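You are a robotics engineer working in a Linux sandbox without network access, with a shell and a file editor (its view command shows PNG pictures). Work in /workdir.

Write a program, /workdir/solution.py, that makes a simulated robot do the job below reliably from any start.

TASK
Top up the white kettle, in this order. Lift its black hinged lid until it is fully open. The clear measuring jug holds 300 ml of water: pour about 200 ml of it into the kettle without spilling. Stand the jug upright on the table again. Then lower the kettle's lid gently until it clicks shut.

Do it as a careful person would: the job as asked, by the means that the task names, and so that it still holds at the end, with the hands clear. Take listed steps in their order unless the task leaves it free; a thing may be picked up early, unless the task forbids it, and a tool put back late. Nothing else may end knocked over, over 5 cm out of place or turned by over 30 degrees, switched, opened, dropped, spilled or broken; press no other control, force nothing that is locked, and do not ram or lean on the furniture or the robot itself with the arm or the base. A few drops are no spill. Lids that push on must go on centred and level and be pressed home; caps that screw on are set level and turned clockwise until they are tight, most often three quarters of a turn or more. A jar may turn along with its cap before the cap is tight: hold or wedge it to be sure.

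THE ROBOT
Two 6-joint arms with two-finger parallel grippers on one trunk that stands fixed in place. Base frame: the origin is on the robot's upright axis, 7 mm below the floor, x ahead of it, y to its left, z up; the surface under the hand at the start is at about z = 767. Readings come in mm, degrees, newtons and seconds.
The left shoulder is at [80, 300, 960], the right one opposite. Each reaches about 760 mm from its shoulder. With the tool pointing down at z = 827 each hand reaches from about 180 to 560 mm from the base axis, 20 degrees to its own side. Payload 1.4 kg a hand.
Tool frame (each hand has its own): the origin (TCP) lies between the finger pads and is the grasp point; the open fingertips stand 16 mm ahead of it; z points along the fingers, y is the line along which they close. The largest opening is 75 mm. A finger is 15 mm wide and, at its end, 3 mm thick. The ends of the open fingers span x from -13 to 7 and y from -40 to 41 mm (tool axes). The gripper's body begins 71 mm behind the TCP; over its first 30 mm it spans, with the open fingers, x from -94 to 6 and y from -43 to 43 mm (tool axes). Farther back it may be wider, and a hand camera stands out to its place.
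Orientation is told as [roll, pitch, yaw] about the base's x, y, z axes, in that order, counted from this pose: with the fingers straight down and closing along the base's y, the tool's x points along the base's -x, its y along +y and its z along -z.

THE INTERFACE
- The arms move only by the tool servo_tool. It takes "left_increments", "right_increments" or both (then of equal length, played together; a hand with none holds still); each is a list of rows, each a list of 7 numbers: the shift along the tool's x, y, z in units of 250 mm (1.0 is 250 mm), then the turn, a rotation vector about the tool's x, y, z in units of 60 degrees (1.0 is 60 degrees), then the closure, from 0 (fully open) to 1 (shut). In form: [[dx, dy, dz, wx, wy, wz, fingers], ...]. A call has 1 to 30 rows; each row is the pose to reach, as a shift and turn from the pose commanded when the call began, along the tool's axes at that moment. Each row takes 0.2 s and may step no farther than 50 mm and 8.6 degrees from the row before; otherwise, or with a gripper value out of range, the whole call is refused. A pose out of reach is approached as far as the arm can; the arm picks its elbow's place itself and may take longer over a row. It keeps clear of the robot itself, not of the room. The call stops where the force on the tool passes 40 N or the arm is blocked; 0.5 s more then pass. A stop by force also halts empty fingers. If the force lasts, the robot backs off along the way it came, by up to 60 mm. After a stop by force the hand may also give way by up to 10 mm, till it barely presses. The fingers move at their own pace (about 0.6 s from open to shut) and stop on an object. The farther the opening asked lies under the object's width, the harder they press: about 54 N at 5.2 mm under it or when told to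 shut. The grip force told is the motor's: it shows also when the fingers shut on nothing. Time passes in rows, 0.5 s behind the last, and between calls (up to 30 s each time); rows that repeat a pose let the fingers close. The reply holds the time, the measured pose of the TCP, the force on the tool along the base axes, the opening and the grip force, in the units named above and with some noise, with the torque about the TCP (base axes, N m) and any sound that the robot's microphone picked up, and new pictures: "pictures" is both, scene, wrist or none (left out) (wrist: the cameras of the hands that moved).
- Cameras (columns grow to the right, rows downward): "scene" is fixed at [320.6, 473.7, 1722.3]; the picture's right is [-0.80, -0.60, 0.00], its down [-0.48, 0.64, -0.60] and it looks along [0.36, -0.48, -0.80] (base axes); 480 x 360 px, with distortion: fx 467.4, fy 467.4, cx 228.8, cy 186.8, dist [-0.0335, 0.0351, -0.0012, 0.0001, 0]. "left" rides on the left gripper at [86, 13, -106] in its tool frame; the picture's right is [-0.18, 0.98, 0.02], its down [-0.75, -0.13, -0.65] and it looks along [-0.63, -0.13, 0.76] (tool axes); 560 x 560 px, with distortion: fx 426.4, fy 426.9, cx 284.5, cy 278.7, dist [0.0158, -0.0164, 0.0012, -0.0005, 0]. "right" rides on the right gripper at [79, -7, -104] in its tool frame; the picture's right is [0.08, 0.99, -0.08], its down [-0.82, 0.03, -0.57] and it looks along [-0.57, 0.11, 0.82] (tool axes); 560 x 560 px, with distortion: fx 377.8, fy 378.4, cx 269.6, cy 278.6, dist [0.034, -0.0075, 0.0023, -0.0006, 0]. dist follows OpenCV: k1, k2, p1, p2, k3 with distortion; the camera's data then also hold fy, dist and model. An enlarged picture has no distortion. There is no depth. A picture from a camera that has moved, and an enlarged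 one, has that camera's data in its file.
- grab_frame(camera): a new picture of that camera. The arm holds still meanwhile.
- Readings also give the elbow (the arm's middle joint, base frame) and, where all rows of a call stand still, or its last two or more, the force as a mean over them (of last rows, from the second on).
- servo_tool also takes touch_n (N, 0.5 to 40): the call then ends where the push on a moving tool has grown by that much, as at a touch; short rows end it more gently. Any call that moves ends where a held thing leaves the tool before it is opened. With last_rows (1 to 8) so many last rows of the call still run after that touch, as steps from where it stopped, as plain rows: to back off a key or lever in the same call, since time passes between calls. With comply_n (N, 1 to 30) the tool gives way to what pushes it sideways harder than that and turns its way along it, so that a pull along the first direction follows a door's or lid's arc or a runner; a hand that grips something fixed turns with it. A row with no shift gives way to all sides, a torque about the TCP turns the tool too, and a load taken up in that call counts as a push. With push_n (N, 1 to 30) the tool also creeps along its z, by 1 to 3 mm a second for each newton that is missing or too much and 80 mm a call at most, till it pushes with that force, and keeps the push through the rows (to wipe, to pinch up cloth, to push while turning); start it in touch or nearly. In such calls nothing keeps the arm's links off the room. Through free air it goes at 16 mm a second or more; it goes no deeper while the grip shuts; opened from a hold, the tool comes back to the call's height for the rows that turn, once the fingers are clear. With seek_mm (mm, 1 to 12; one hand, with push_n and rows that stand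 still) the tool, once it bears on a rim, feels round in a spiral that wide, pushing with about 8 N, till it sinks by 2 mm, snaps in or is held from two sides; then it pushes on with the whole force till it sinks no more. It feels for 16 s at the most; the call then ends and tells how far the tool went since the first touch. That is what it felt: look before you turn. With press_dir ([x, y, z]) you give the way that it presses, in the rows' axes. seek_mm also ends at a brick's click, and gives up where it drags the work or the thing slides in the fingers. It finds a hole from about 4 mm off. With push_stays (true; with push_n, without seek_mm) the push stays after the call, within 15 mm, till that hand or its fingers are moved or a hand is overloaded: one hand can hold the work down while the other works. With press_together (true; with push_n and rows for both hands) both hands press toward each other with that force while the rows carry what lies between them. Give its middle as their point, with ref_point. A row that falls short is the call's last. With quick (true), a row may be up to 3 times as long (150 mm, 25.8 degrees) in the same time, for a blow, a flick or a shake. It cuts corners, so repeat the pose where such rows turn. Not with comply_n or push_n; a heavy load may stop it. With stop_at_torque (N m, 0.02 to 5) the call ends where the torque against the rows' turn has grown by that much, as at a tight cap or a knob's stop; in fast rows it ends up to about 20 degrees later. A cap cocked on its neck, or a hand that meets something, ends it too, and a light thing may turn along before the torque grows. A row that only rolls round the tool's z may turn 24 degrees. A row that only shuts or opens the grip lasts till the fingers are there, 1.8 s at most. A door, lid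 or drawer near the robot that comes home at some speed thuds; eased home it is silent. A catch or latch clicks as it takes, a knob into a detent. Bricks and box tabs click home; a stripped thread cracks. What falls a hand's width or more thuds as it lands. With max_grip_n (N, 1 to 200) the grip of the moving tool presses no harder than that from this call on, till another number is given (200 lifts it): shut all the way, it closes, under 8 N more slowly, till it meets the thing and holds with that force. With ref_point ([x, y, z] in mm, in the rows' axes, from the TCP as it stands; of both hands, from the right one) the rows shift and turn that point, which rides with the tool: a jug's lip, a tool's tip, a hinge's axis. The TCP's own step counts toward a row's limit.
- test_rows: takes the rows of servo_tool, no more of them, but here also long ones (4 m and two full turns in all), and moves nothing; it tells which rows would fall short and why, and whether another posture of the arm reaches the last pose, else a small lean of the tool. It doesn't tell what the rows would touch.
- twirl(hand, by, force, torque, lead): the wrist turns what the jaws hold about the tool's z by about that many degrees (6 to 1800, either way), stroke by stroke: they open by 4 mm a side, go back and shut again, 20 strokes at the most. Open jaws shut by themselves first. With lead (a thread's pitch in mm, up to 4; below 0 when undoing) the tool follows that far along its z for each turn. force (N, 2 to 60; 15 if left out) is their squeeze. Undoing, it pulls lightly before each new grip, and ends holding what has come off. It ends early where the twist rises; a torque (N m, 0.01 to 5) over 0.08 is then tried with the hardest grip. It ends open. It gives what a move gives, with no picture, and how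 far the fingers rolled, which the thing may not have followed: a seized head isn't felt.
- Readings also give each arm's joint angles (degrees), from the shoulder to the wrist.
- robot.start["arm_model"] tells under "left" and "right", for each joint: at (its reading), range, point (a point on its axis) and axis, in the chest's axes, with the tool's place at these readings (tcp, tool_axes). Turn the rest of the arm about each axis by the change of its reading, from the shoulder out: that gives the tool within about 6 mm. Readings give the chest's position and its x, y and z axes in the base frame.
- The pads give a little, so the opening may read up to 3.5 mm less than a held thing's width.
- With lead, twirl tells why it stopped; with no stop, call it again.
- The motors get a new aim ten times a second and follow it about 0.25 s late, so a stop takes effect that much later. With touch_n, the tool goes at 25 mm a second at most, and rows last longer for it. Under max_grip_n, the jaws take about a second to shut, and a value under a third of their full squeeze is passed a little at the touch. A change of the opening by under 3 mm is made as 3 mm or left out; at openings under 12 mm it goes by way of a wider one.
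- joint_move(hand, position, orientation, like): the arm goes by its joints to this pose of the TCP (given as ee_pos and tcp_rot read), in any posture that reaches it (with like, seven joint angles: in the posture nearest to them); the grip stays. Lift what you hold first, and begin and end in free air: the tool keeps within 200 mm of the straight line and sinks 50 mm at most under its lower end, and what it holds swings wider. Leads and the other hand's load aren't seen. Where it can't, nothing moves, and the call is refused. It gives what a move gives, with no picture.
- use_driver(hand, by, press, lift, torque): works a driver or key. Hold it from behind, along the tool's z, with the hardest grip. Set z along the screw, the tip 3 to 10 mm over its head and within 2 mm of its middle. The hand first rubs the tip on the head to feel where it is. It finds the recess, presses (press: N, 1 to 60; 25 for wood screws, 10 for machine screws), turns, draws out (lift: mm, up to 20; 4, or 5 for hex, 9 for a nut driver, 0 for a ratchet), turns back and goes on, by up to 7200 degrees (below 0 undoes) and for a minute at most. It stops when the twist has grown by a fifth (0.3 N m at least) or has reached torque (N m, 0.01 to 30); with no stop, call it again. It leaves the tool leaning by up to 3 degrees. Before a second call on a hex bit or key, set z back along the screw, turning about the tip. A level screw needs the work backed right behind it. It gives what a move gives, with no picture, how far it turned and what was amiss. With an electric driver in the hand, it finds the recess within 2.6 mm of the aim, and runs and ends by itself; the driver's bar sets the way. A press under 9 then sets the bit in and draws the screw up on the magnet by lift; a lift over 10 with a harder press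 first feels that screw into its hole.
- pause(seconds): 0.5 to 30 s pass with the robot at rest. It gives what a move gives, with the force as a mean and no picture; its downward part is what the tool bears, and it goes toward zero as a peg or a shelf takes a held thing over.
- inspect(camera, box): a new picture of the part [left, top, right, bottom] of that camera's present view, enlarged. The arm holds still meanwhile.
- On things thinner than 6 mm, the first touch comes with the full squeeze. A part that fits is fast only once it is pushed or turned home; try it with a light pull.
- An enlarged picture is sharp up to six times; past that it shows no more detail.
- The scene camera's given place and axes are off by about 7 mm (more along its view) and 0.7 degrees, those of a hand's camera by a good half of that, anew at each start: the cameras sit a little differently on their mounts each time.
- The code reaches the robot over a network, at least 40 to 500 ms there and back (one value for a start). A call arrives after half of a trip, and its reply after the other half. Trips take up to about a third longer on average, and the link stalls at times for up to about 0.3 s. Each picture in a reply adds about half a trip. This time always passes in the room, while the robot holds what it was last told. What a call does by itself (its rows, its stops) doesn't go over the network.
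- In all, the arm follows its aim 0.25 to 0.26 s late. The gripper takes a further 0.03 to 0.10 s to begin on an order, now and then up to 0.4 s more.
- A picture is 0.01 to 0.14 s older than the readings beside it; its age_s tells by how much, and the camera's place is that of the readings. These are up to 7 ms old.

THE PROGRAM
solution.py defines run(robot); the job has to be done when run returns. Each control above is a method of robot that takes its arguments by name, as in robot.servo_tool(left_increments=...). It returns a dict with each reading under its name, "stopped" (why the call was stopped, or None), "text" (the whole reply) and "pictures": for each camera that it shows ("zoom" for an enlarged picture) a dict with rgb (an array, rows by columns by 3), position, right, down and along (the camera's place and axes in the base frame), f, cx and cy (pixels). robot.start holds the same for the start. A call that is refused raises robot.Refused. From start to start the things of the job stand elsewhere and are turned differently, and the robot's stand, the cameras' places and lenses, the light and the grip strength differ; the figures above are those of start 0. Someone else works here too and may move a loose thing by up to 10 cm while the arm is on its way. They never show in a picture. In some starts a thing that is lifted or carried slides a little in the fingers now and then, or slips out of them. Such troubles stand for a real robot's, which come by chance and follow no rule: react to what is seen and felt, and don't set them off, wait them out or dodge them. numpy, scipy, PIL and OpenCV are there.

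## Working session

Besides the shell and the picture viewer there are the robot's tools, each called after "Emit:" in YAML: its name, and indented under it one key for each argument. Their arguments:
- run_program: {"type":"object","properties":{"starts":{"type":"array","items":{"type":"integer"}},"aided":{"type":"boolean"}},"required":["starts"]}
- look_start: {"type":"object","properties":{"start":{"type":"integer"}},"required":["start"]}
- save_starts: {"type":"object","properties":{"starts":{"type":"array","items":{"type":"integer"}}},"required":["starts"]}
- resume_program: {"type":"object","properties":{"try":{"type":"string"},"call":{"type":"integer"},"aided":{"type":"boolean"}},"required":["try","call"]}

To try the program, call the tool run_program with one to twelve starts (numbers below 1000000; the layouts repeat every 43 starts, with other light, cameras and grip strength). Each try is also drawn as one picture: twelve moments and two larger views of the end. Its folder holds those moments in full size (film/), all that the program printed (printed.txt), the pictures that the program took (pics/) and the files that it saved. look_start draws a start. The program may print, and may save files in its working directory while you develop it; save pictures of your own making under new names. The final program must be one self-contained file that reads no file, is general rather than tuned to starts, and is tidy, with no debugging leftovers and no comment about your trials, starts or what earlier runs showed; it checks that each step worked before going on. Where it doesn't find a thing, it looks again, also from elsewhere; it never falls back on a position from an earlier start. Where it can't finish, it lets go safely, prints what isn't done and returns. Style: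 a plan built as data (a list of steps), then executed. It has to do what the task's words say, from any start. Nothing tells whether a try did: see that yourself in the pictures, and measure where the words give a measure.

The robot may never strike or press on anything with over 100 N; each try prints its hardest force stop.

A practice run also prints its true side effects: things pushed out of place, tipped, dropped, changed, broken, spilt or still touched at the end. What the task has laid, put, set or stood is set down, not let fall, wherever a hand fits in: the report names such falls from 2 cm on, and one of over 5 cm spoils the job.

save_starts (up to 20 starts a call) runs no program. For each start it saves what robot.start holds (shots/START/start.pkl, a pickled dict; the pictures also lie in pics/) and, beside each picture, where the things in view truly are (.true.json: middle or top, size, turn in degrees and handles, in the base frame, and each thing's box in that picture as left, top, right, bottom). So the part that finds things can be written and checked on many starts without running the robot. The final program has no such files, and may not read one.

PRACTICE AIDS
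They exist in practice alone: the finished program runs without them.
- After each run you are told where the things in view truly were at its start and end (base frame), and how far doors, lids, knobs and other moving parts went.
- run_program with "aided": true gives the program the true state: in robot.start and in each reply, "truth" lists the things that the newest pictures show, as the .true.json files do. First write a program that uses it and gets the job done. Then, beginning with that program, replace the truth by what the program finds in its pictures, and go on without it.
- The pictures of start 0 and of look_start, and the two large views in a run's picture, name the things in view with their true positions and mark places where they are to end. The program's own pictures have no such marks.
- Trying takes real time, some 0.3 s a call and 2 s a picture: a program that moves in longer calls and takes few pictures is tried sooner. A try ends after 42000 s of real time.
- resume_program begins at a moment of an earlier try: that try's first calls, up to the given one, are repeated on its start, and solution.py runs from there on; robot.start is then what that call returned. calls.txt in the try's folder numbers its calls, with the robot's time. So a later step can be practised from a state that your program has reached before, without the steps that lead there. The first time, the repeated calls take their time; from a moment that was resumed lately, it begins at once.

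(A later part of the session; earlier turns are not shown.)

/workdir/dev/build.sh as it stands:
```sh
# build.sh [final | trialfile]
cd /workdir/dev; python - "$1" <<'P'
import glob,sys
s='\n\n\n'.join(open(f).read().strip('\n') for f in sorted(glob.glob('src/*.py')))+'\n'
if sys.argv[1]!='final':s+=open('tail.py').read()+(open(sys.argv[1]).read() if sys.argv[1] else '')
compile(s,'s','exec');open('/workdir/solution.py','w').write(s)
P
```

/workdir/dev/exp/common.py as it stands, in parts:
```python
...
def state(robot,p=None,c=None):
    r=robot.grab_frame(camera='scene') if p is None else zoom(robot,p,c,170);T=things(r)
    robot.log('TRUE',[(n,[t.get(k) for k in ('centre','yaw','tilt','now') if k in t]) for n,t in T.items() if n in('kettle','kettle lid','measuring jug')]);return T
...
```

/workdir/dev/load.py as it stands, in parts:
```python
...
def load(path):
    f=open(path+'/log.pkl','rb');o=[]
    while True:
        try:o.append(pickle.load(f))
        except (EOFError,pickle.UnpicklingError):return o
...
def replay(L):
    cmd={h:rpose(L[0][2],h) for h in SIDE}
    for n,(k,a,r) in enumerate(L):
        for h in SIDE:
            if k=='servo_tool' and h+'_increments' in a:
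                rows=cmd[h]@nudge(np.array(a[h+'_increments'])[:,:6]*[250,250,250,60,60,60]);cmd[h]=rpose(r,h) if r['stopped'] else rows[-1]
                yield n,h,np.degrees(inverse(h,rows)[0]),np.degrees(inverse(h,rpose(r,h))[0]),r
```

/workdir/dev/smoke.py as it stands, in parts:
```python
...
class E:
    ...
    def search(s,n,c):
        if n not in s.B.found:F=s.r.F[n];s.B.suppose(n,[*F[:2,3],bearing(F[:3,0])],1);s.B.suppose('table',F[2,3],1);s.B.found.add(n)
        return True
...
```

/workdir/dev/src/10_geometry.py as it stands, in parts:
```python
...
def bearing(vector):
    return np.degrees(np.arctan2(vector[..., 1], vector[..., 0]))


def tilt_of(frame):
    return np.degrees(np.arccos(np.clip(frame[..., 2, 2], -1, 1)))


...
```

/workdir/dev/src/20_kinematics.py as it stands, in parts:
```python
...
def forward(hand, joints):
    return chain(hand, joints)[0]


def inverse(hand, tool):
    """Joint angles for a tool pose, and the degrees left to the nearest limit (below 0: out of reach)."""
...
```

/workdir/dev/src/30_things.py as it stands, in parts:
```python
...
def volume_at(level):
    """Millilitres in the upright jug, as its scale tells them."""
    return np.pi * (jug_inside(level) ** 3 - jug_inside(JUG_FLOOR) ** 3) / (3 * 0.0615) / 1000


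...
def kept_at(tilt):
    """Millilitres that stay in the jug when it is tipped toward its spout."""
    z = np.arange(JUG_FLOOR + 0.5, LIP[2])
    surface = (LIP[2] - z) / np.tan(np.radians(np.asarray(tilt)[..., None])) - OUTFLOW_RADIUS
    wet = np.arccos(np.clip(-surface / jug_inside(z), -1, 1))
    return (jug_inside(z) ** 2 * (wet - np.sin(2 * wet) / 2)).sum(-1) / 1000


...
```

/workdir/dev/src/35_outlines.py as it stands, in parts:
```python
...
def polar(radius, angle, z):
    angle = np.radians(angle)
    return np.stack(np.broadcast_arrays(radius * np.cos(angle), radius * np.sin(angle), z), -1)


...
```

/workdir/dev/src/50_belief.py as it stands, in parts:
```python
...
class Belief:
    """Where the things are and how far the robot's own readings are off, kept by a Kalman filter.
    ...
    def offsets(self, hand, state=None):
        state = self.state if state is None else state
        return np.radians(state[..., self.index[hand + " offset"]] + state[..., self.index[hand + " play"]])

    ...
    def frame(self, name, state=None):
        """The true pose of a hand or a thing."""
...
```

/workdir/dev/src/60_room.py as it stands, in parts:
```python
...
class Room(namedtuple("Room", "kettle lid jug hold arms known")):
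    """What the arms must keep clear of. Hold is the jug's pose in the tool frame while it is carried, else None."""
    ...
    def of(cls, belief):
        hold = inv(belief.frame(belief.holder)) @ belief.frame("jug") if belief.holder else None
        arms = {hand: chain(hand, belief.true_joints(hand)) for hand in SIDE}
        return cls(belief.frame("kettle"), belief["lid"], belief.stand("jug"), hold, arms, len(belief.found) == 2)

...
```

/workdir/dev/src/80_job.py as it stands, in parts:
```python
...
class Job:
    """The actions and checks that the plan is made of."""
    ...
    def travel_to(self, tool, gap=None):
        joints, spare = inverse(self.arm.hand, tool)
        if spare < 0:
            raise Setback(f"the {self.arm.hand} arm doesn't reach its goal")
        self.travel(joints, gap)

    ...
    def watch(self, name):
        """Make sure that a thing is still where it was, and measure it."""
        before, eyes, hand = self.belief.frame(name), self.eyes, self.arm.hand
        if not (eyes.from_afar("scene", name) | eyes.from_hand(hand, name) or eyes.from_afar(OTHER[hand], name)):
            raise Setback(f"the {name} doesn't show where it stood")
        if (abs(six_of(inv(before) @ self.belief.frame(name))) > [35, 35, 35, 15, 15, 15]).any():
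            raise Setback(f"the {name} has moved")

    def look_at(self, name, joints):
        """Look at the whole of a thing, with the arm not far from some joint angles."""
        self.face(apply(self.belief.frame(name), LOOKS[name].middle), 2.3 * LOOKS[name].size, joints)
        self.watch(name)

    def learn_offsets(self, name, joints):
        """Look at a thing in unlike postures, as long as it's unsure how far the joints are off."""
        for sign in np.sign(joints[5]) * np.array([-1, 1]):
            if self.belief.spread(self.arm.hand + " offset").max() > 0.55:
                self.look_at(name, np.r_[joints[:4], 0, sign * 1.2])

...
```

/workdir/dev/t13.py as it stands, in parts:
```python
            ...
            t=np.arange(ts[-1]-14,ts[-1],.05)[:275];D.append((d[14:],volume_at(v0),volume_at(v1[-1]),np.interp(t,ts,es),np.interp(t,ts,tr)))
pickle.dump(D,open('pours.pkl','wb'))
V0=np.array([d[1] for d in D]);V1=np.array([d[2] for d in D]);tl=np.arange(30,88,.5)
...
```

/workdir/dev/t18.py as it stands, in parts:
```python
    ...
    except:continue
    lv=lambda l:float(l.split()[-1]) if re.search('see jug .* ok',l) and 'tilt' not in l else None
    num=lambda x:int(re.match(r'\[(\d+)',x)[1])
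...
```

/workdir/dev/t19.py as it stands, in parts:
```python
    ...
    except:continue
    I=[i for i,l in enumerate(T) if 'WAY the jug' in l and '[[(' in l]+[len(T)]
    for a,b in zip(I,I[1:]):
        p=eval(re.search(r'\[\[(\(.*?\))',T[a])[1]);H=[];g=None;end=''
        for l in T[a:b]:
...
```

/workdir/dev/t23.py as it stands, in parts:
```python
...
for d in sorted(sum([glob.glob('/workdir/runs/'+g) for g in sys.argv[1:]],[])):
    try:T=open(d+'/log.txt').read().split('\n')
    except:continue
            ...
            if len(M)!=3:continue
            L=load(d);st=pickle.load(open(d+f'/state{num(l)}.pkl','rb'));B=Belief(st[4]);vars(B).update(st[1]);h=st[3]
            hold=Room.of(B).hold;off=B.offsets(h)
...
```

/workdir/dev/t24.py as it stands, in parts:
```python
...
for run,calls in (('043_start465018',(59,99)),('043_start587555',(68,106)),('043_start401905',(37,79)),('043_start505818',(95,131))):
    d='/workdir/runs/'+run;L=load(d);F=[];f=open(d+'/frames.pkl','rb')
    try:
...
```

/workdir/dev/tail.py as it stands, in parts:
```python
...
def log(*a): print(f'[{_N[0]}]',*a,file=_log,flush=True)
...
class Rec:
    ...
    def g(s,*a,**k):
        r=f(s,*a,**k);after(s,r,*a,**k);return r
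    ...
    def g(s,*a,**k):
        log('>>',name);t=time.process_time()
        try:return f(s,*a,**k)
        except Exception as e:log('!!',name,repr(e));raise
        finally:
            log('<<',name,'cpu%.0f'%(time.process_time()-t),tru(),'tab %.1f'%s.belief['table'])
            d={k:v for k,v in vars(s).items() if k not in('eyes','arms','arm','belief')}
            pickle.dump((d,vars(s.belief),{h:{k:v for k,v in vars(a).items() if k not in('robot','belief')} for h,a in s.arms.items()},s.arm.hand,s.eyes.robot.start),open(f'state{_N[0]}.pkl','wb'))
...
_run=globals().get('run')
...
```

View /workdir/dev/a.png

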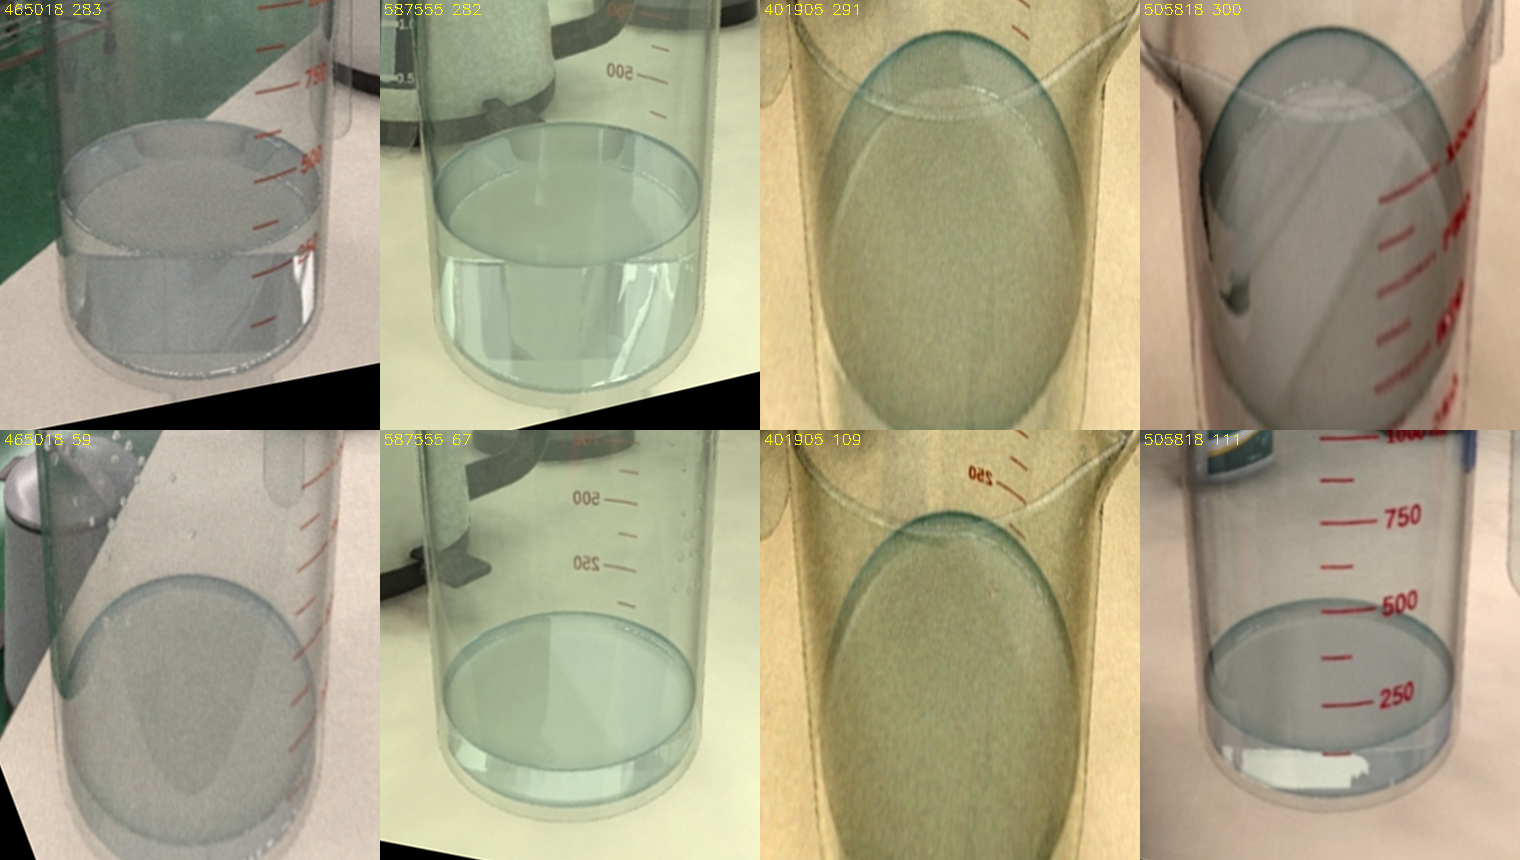

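```bash
cd /workdir/dev && cat > t25.py <<'E'
from load import *
import re
R=[]
for d in sorted(sum([glob.glob('/workdir/runs/'+g) for g in sys.argv[1:]],[])):
    try:T=open(d+'/log.txt').read().split('\n')
    except:continue
    lv=lambda l:float(l.split()[-1]) if re.search('see jug .* ok',l) and 'tilt' not in l else None
    num=lambda x:int(re.match(r'\[(\d+)',x)[1])
    for i,l in enumerate(T):
        if '<< pour' in l and '!!' not in T[i-1]:
            v0=[lv(x) for x in T[:i] if lv(x)][-1];nx=([k for k in range(i,len(T)) if '>> pour' in T[k]]+[len(T)])[0];v1=[lv(x) for x in T[i:nx] if lv(x)]
            j=max(k for k in range(i) if '>> pour' in T[k]);M=[num(x) for x in T[j:i] if ' miss ' in x]
            if len(M)!=3 or not v1:continue
            pin=eval(re.search(r'\[\[(\(.*?\))',[x for x in T[:i] if 'WAY the jug' in x][-1])[1])
            L=load(d);st=pickle.load(open(d+f'/state{num(l)}.pkl','rb'));B=Belief(st[4]);vars(B).update(st[1]);h=st[3]
            hold=Room.of(B).hold;off=B.offsets(h);fr=lambda q:forward(h,np.radians(q)+off)@hold
            P={n:(c,q,r['time_s']) for n,hh,c,q,r in replay(L) if hh==h}
            n0=max(n for n in P if n<M[0]);ts,tl=[P[n0][2]],[tilt_of(fr(P[n0][1]))];prev=n0
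            for n in M:
                c,q,t=P[n];a=tilt_of(fr(np.vstack([P[prev][0][-1],c])));e=tilt_of(fr(q));den=a[-1]-a[0]
                u=(a-a[0])/den if abs(den)>.5 else np.linspace(0,1,len(a))
                tl+=list(tl[-1]+(e-tl[-1])*u);ts+=list(t-.25-.2*np.arange(len(a))[::-1]);prev=n
            F=fr(P[M[1]][1]);dirn=np.degrees(np.arctan2(F[2,1],F[2,0]))
            sl=np.array([tilt_of(B.frame('jug',B.state+.01*e_)) for e_ in np.eye(len(B.state))]);sl=(sl-tilt_of(B.frame('jug')))/.01
            R.append(dict(run=d[14:],v0=volume_at(v0),v1=volume_at(v1[-1]),ts=np.array(ts),tl=np.array(tl),pin=pin,hand=h,dirn=dirn,head=st[0]['heading'],sd=(sl@B.doubt@sl)**.5,q=P[M[1]][1],F=F,S=tilt_of(fr(P[M[1]][1]+np.eye(6)))-tilt_of(F),off=np.degrees(off),seen=tilt_of(fr(P[M[0]][1]))))
pickle.dump(R,open('pours.pkl','wb'));print(len(R))
E
python t25.py '03[2-9]*' '04*'; cat > t26.py <<'E'
from load import *
from scipy.optimize import least_squares
R=pickle.load(open('pours.pkl','rb'));TT=np.arange(30,89,.25);KK=kept_at(TT)
G=np.array([np.interp(r['ts'][-1]-14+np.arange(0,14,.05),r['ts'],r['tl']) for r in R]);v0=np.array([r['v0'] for r in R]);v1=np.array([r['v1'] for r in R])
def sim(x,p):
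    V=v0.copy()
    for t in G.T:V=V-.05*np.exp(x[0])*50*(np.maximum(V-np.interp(t+x[1],TT,KK),0)/50)**p
    return V
for p in (1,1.5,2.5):
    s=least_squares(lambda x:sim(x,p)-v1,[0,-2]);print(p,s.x.round(2).tolist(),s.fun.std())
res=-least_squares(lambda x:sim(x,1.5)-v1,[0,-2]).fun
for r,e in sorted(zip(R,res),key=lambda x:x[1]):print(r['run'].ljust(16),'%4.0f'%e,'v0 %.0f'%r['v0'],r['hand'][0],str(r['pin']).ljust(15),'head %4d dir %4.1f sd %.2f'%(r['head'],r['dirn'],r['sd']),r['S'][3:],'S.off %.1f'%(r['S']@r['off']),'az %.0f'%bearing(r['F'][:3,2]))
E
python t26.py
```

```text
44
1 [-0.04, -2.1] 10.802735001134915
1.5 [-0.25, -1.36] 10.655841772543594
2.5 [-0.73, -0.28] 10.736217588705562
032_start16       -25 v0 302 r (-40, 58, 1)    head   50 dir -1.0 sd 0.45 [ 0.4  0.5 -0.7] S.off 0.6 az 114
043_start465018   -24 v0 283 r (-55, 45, 1)    head   70 dir  1.8 sd 0.46 [-0.   0.6 -0.4] S.off 1.1 az 136
042_start259918   -19 v0 283 l (70, 30, -1)    head  -80 dir -0.1 sd 0.53 [-1.   0.1  0.2] S.off -0.4 az 170
043_start577575   -17 v0 286 l (-40, 30, 1)    head   50 dir -0.6 sd 0.48 [-0.5  0.1 -0.4] S.off -0.1 az 115
043_start587555   -16 v0 283 l (40, 45, -1)    head  -80 dir -0.0 sd 0.47 [-0.4 -0.2  0.6] S.off -1.8 az -138
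033_start41       -16 v0 305 l (85, 30, -1)    head  -80 dir -0.2 sd 0.58 [-1.  -0.   0.1] S.off 0.7 az -179
034_start85       -13 v0 279 l (40, 58, 1)     head   20 dir -0.7 sd 0.59 [ 0.  -0.8 -0.6] S.off -1.4 az 85
034_start65       -12 v0 283 r (-130, 45, -1)  head   70 dir -0.5 sd 0.44 [ 0.3 -0.9 -0.5] S.off 0.9 az 126
033_start37        -8 v0 310 l (-40, 30, 1)    head   40 dir  0.2 sd 0.47 [-0.5  0.1 -0.4] S.off 2.1 az 115
032_start12        -8 v0 283 l (40, 30, -1)    head  -80 dir  0.7 sd 0.45 [-0.2 -0.   0.4] S.off 2.0 az -130
042_start4307      -8 v0 281 l (-70, 30, 1)    head   40 dir  1.3 sd 0.50 [-0.5  0.2 -0.2] S.off -0.5 az 126
036_start520589    -7 v0 282 l (-115, 58, -1)  head   50 dir -1.1 sd 0.46 [ 0.5 -0.8 -0.5] S.off -2.3 az 57
036_start259918    -3 v0 283 l (40, 45, -1)    head  -70 dir -0.0 sd 0.51 [-1.  -0.   0.6] S.off 0.9 az -176
032_start8         -3 v0 285 r (-40, 45, 1)    head   30 dir  0.8 sd 0.40 [ 0.2  0.3 -0.6] S.off -0.3 az 128
033_start35        -3 v0 286 r (55, 45, -1)    head  -50 dir -0.7 sd 0.48 [-0.6 -0.3  0.5] S.off 1.1 az -122
043_start652646    -3 v0 286 r (40, 45, -1)    head  -40 dir  0.4 sd 0.45 [-0.4 -0.2  0.6] S.off 1.4 az -115
034_start75        -2 v0 283 r (55, 45, -1)    head  -50 dir -1.8 sd 0.47 [-0.3 -0.4  0.5] S.off 1.1 az -75
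034_start76        -2 v0 281 l (-130, 58, -1)  head   50 dir  0.6 sd 0.45 [ 0.7 -0.7 -0.6] S.off -3.3 az 50
033_start36        -1 v0 288 r (-130, 45, -1)  head   50 dir  0.3 sd 0.48 [-0.1 -0.8 -0.5] S.off -3.6 az 140
042_start729328    -1 v0 286 l (40, 30, -1)    head  -60 dir -0.2 sd 0.64 [-1.   0.   0.6] S.off 0.5 az -165
043_start964753    -1 v0 287 l (-40, 45, -1)   head   30 dir -0.0 sd 0.46 [0.3 0.9 0.5] S.off -1.3 az -77
042_start4309      -1 v0 283 l (-40, 45, 1)    head   50 dir  0.5 sd 0.49 [-0.8  0.1 -0.6] S.off 1.8 az 122
033_start28         1 v0 282 l (-40, 58, -1)   head   20 dir  0.3 sd 0.55 [0.4 0.8 0.6] S.off 1.0 az -74
034_start68         3 v0 296 r (130, 30, 1)    head  -70 dir -0.5 sd 0.46 [0.1 0.9 0.4] S.off 0.2 az -53
032_start19         3 v0 289 r (40, 30, -1)    head  -70 dir -0.6 sd 0.47 [-0.   0.   0.4] S.off -1.1 az -55
042_start4313       4 v0 283 l (40, 45, -1)    head  -80 dir -0.3 sd 0.59 [-1.  -0.   0.6] S.off -6.3 az -160
033_start26         4 v0 292 l (-40, 58, -1)   head   10 dir  0.9 sd 0.47 [0.2 0.8 0.5] S.off 1.3 az -97
037_start677150     5 v0 284 r (55, 45, -1)    head  -10 dir -0.7 sd 0.44 [-0.1 -0.4  0.5] S.off -0.4 az -48
043_start21009      5 v0 287 r (130, 30, 1)    head  -70 dir  1.1 sd 0.47 [0.2 0.9 0.3] S.off 0.7 az -53
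034_start74         6 v0 290 l (-115, 58, -1)  head   50 dir  1.0 sd 0.44 [ 0.5 -0.8 -0.5] S.off -2.2 az 58
043_start44731      7 v0 297 r (130, 45, 1)    head  -80 dir  0.1 sd 0.44 [0.6 0.8 0.5] S.off 0.5 az -45
034_start70         7 v0 286 r (40, 45, -1)    head  -60 dir -1.1 sd 0.44 [-0.1 -0.3  0.6] S.off -1.6 az -63
034_start63         7 v0 308 l (40, 58, 1)     head  -40 dir -0.1 sd 0.48 [ 0.3 -0.8 -0.6] S.off -0.5 az 57
042_start677150     8 v0 283 l (40, 30, -1)    head  -80 dir  0.5 sd 0.45 [ 0.1 -0.1  0.6] S.off 2.1 az -118
042_start4300       9 v0 288 l (55, 45, -1)    head  -80 dir -1.0 sd 0.44 [-0.2 -0.5  0.5] S.off 0.3 az -114
042_start4338      10 v0 287 l (130, 45, 1)    head  -60 dir  0.4 sd 0.45 [0.6 0.8 0.5] S.off 1.2 az -78
034_start83        11 v0 289 r (55, 30, -1)    head  -50 dir  0.4 sd 0.53 [-0.1 -0.4  0.3] S.off 0.2 az -63
033_start30        11 v0 287 l (40, 58, 1)     head  -30 dir -0.6 sd 0.52 [ 0.3 -0.8 -0.6] S.off 0.8 az 60
043_start401905    13 v0 291 r (40, 45, -1)    head  -50 dir  0.1 sd 0.44 [ 0.2 -0.4  0.6] S.off -0.9 az -52
033_start39        13 v0 286 l (130, 58, 1)    head  -80 dir  0.4 sd 0.43 [0.4 0.8 0.6] S.off 0.5 az -83
043_start839373    14 v0 291 l (40, 45, -1)    head  -80 dir  0.2 sd 0.52 [-1.  -0.   0.6] S.off -6.5 az -160
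042_start4321      14 v0 284 l (40, 45, -1)    head  -80 dir  0.4 sd 0.51 [-0.8 -0.1  0.6] S.off -1.8 az -155
032_start23        15 v0 295 r (-115, 58, -1)  head   40 dir  0.2 sd 0.47 [ 0.3 -0.9 -0.5] S.off -1.3 az 103
043_start505818    19 v0 300 l (-40, 45, 1)    head   50 dir -1.1 sd 0.49 [-0.8  0.1 -0.6] S.off 1.9 az 123
```

```bash
cd /workdir/dev && cat > tr2.py <<'E'
def trial(robot):
    k=int(abs(robot.start['left_ee_pos'][0])*10)%1000;g=np.random.default_rng(k);done=set();la=Job.look_at;ap=Job.approach
    def jog(s,name):
        d=polar(g.choice([25,45,70,95]),g.uniform(0,360),0);d[2]=g.normal(0,10);s.belief.state[s.belief.index[name]]+=d;done.add(name);log('JOG',name,d);print('JOG',name,d.round())
    def approach(s,name,hover,gap):
        joints = inverse(s.arm.hand, s.belief.frame(name) @ hover)[0]
        s.learn_offsets(name, joints)
        s.look_at(name, joints)
        if name not in done:jog(s,name)
        s.travel_to(s.belief.frame(name) @ hover, gap)
        s.watch(name)
    Job.approach=approach
    _run(robot)
E
bash build.sh tr2.py
```

```text
(no output)
```

Emit:
run_program:
  starts: [19,25,27,32,36,40]
  aided: true

```text
start 19: the program ran to its end; ended at 309 s after 151 calls; force stops 0; side effects: none; picture: runs/044_start19/film.png
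truly, at the start (base frame, mm): kettle lid middle [447.0, 107.0, 957.0], turned to -0.0 degrees (shut 0.0, open 82.0); measuring jug middle [586.0, -176.0, 831.0], turned 88.0 degrees; kettle middle [474.0, 114.0, 856.0], turned 15.0 degrees; microfibre cloth middle [532.0, -552.0, 761.0], its own corners [[387.0, -364.0, 762.0], [348.0, -685.0, 763.0], [668.0, -731.0, 761.0], [707.0, -410.0, 761.0]], 100% lying open; kettle switch middle [522.0, 26.0, 780.0], turned to -0.0 degrees (shut 0.0, open 14.0)
truly, at the end (base frame, mm): kettle lid middle [449.0, 106.0, 957.0], turned to -0.0 degrees (shut 0.0, open 82.0); measuring jug middle [590.0, -173.0, 831.0], turned 89.0 degrees; kettle middle [477.0, 113.0, 856.0], turned 15.0 degrees; tea table top top [626.0, -602.0, 758.0], turned -7.0 degrees
truly, parts that move: kettle lid turns from 0 (shut) to 82 (open) degrees: -0 at the start, -0 to 82 on the way, -0 at the end; kettle switch turns from 0 (shut) to 14 (open) degrees: -0 at the start, -0 to -0 on the way, 0 at the end
JOG kettle [ 55. -44.  -5.]
lift the lid: the kettle has moved
JOG jug [ 43.  12. -20.]
pour, and stand the jug: the right arm doesn't reach its goal
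Poured 197 of 292 ml; the jug stands and the lid is shut.

start 25: the program ran to its end; ended at 294 s after 150 calls; force stops 0; side effects: none; picture: runs/044_start25/film.png
truly, at the start (base frame, mm): kettle lid middle [451.0, 45.0, 959.0], turned to -0.0 degrees (shut 0.0, open 82.0); measuring jug middle [616.0, -165.0, 833.0], turned 94.0 degrees; kettle middle [478.0, 53.0, 859.0], turned 17.0 degrees; tea table top top [745.0, -564.0, 761.0], turned -1.0 degrees; kettle switch middle [529.0, -32.0, 783.0], turned to -0.0 degrees (shut 0.0, open 14.0); kettle base middle [702.0, 224.0, 772.0], turned -107.0 degrees; microfibre cloth middle [646.0, -522.0, 764.0], its own corners [[486.0, -349.0, 764.0], [475.0, -672.0, 766.0], [798.0, -689.0, 764.0], [808.0, -365.0, 764.0]], 100% lying open; spray bottle middle [814.0, -198.0, 894.0], turned -109.0 degrees
truly, at the end (base frame, mm): kettle lid middle [452.0, 47.0, 959.0], turned to -0.0 degrees (shut 0.0, open 82.0); measuring jug middle [620.0, -163.0, 833.0], turned 95.0 degrees; kettle middle [479.0, 55.0, 859.0], turned 16.0 degrees; tea table top top [745.0, -564.0, 761.0], turned -1.0 degrees
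truly, parts that move: kettle lid turns from 0 (shut) to 82 (open) degrees: -0 at the start, -0 to 82 on the way, -0 at the end; kettle switch turns from 0 (shut) to 14 (open) degrees: -0 at the start, -0 to -0 on the way, 0 at the end; spray bottle trigger turns from 0 (shut) to 20 (open) degrees: -0 at the start, -0 to -0 on the way, -0 at the end
JOG kettle [-47.  52. -12.]
lift the lid: the kettle has moved
JOG jug [-30.  34.   4.]
pour, and stand the jug: the jug has moved
Poured 183 of 290 ml; the jug stands and the lid is shut.

start 27: the program ran to its end; ended at 287 s after 159 calls; force stops 0; side effects: none; picture: runs/044_start27/film.png
truly, at the start (base frame, mm): kettle lid middle [542.0, 67.0, 965.0], turned to -0.0 degrees (shut 0.0, open 82.0); measuring jug middle [568.0, -162.0, 839.0], turned 124.0 degrees; kettle middle [570.0, 66.0, 865.0], turned -3.0 degrees; tea table top top [669.0, -572.0, 767.0], turned -7.0 degrees; microfibre cloth middle [575.0, -521.0, 770.0], its own corners [[432.0, -333.0, 770.0], [391.0, -654.0, 772.0], [710.0, -702.0, 770.0], [751.0, -381.0, 770.0]], 100% lying open; kettle switch middle [590.0, -32.0, 789.0], turned to -0.0 degrees (shut 0.0, open 14.0)
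truly, at the end (base frame, mm): kettle lid middle [546.0, 67.0, 965.0], turned to -0.0 degrees (shut 0.0, open 82.0); measuring jug middle [574.0, -161.0, 839.0], turned 126.0 degrees; kettle middle [574.0, 65.0, 865.0], turned -2.0 degrees; tea table top top [669.0, -572.0, 767.0], turned -7.0 degrees
truly, parts that move: kettle lid turns from 0 (shut) to 82 (open) degrees: -0 at the start, -0 to 82 on the way, -0 at the end; kettle switch turns from 0 (shut) to 14 (open) degrees: -0 at the start, -0 to -0 on the way, 0 at the end; spray bottle trigger turns from 0 (shut) to 20 (open) degrees: -0 at the start, -0 to -0 on the way, -0 at the end
JOG kettle [-18.  41.  14.]
lift the lid: the kettle has moved
JOG jug [-68. -16.  -2.]
pour, and stand the jug: the jug doesn't show where it stood
Poured 191 of 287 ml; the jug stands and the lid is shut.

start 32: the program ran to its end; ended at 340 s after 172 calls; force stops 0; side effects: none; picture: runs/044_start32/film.png
truly, at the start (base frame, mm): kettle lid middle [560.0, 90.0, 964.0], turned to -0.0 degrees (shut 0.0, open 82.0); measuring jug middle [544.0, -213.0, 838.0], turned 6.0 degrees; kettle middle [586.0, 78.0, 863.0], turned -24.0 degrees; tea table top top [270.0, -518.0, 765.0], turned -50.0 degrees; microfibre cloth middle [236.0, -416.0, 768.0], its own corners [[259.0, -181.0, 769.0], [10.0, -388.0, 770.0], [212.0, -640.0, 768.0], [461.0, -433.0, 768.0]], 100% lying open; sponge middle [557.0, -573.0, 781.0]; kettle switch middle [568.0, -20.0, 787.0], turned to -0.0 degrees (shut 0.0, open 14.0); spray bottle middle [734.0, -356.0, 909.0], turned -99.0 degrees; spray bottle trigger middle [740.0, -318.0, 1005.0], turned to -0.0 degrees (shut 0.0, open 20.0)
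truly, at the end (base frame, mm): kettle lid middle [562.0, 88.0, 964.0], turned to -0.0 degrees (shut 0.0, open 82.0); measuring jug middle [552.0, -214.0, 838.0], turned 7.0 degrees; kettle middle [588.0, 77.0, 863.0], turned -24.0 degrees; tea table top top [270.0, -518.0, 765.0], turned -50.0 degrees; microfibre cloth middle [236.0, -416.0, 768.0], its own corners [[259.0, -181.0, 769.0], [10.0, -388.0, 770.0], [212.0, -640.0, 768.0], [461.0, -433.0, 768.0]], 100% lying open
truly, parts that move: kettle lid turns from 0 (shut) to 82 (open) degrees: -0 at the start, -0 to 82 on the way, -0 at the end; kettle switch turns from 0 (shut) to 14 (open) degrees: -0 at the start, -0 to -0 on the way, 0 at the end; spray bottle trigger turns from 0 (shut) to 20 (open) degrees: -0 at the start, -0 to -0 on the way, -0 at the end
JOG kettle [44. 55. 18.]
lift the lid: the kettle has moved
JOG jug [-14.  20.   1.]
pour, and stand the jug: the right arm is at the end of its reach
Poured 186 of 288 ml; the jug stands and the lid is shut.

start 36: the program ran to its end; ended at 293 s after 161 calls; force stops 0; side effects: none; picture: runs/044_start36/film.png
truly, at the start (base frame, mm): kettle lid middle [510.0, 14.0, 968.0], turned to -0.0 degrees (shut 0.0, open 82.0); measuring jug middle [486.0, -257.0, 842.0], turned 163.0 degrees; kettle middle [511.0, 42.0, 867.0], turned 89.0 degrees; tea table top top [729.0, -576.0, 769.0], turned -2.0 degrees; kettle switch middle [608.0, 65.0, 791.0], turned to -0.0 degrees (shut 0.0, open 14.0); microfibre cloth middle [631.0, -533.0, 772.0], its own corners [[473.0, -357.0, 773.0], [458.0, -680.0, 774.0], [780.0, -702.0, 772.0], [795.0, -379.0, 772.0]], 100% lying open; kettle base middle [810.0, 217.0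, 781.0], turned -96.0 degrees
truly, at the end (base frame, mm): kettle lid middle [514.0, 17.0, 968.0], turned to -0.0 degrees (shut 0.0, open 82.0); measuring jug middle [490.0, -258.0, 842.0], turned 165.0 degrees; kettle middle [514.0, 45.0, 867.0], turned 91.0 degrees; tea table top top [729.0, -576.0, 769.0], turned -2.0 degrees
truly, parts that move: kettle lid turns from 0 (shut) to 82 (open) degrees: -0 at the start, -0 to 82 on the way, -0 at the end; kettle switch turns from 0 (shut) to 14 (open) degrees: -0 at the start, -0 to -0 on the way, 0 at the end; spray bottle trigger turns from 0 (shut) to 20 (open) degrees: -0 at the start, -0 to -0 on the way, -0 at the end
JOG kettle [ 24. -38.  -3.]
lift the lid: the kettle has moved
JOG jug [-93.  17.  -1.]
pour, and stand the jug: the jug doesn't show where it stood
Poured 207 of 284 ml; the jug stands and the lid is shut.

start 40: the program ran to its end; ended at 313 s after 154 calls; force stops 0; side effects: none; picture: runs/044_start40/film.png
truly, at the start (base frame, mm): kettle lid middle [498.0, 86.0, 960.0], turned to -0.0 degrees (shut 0.0, open 82.0); measuring jug middle [313.0, -117.0, 834.0], turned 73.0 degrees; kettle middle [525.0, 77.0, 859.0], turned -16.0 degrees; spray bottle middle [582.0, -383.0, 889.0], turned -124.0 degrees; kettle switch middle [521.0, -22.0, 783.0], turned to -0.0 degrees (shut 0.0, open 14.0); microfibre cloth middle [161.0, -485.0, 764.0], its own corners [[173.0, -249.0, 765.0], [-66.0, -467.0, 766.0], [147.0, -710.0, 764.0], [386.0, -492.0, 764.0]], 100% lying open; sponge middle [538.0, -592.0, 778.0]
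truly, at the end (base frame, mm): kettle lid middle [502.0, 83.0, 960.0], turned to -0.0 degrees (shut 0.0, open 82.0); measuring jug middle [315.0, -116.0, 834.0], turned 74.0 degrees; kettle middle [529.0, 75.0, 859.0], turned -16.0 degrees; spray bottle trigger middle [602.0, -355.0, 975.0], turned to -0.0 degrees (shut 0.0, open 20.0)
truly, parts that move: kettle lid turns from 0 (shut) to 82 (open) degrees: -0 at the start, -0 to 82 on the way, -0 at the end; kettle switch turns from 0 (shut) to 14 (open) degrees: -0 at the start, -0 to -0 on the way, 0 at the end; spray bottle trigger turns from 0 (shut) to 20 (open) degrees: -0 at the start, -0 to -0 on the way, -0 at the end
JOG kettle [-62. -33.   5.]
lift the lid: the left arm doesn't reach its goal
JOG jug [ 8. 44.  7.]
pour, and stand the jug: the jug has moved
Poured 200 of 279 ml; the jug stands and the lid is shut.
```

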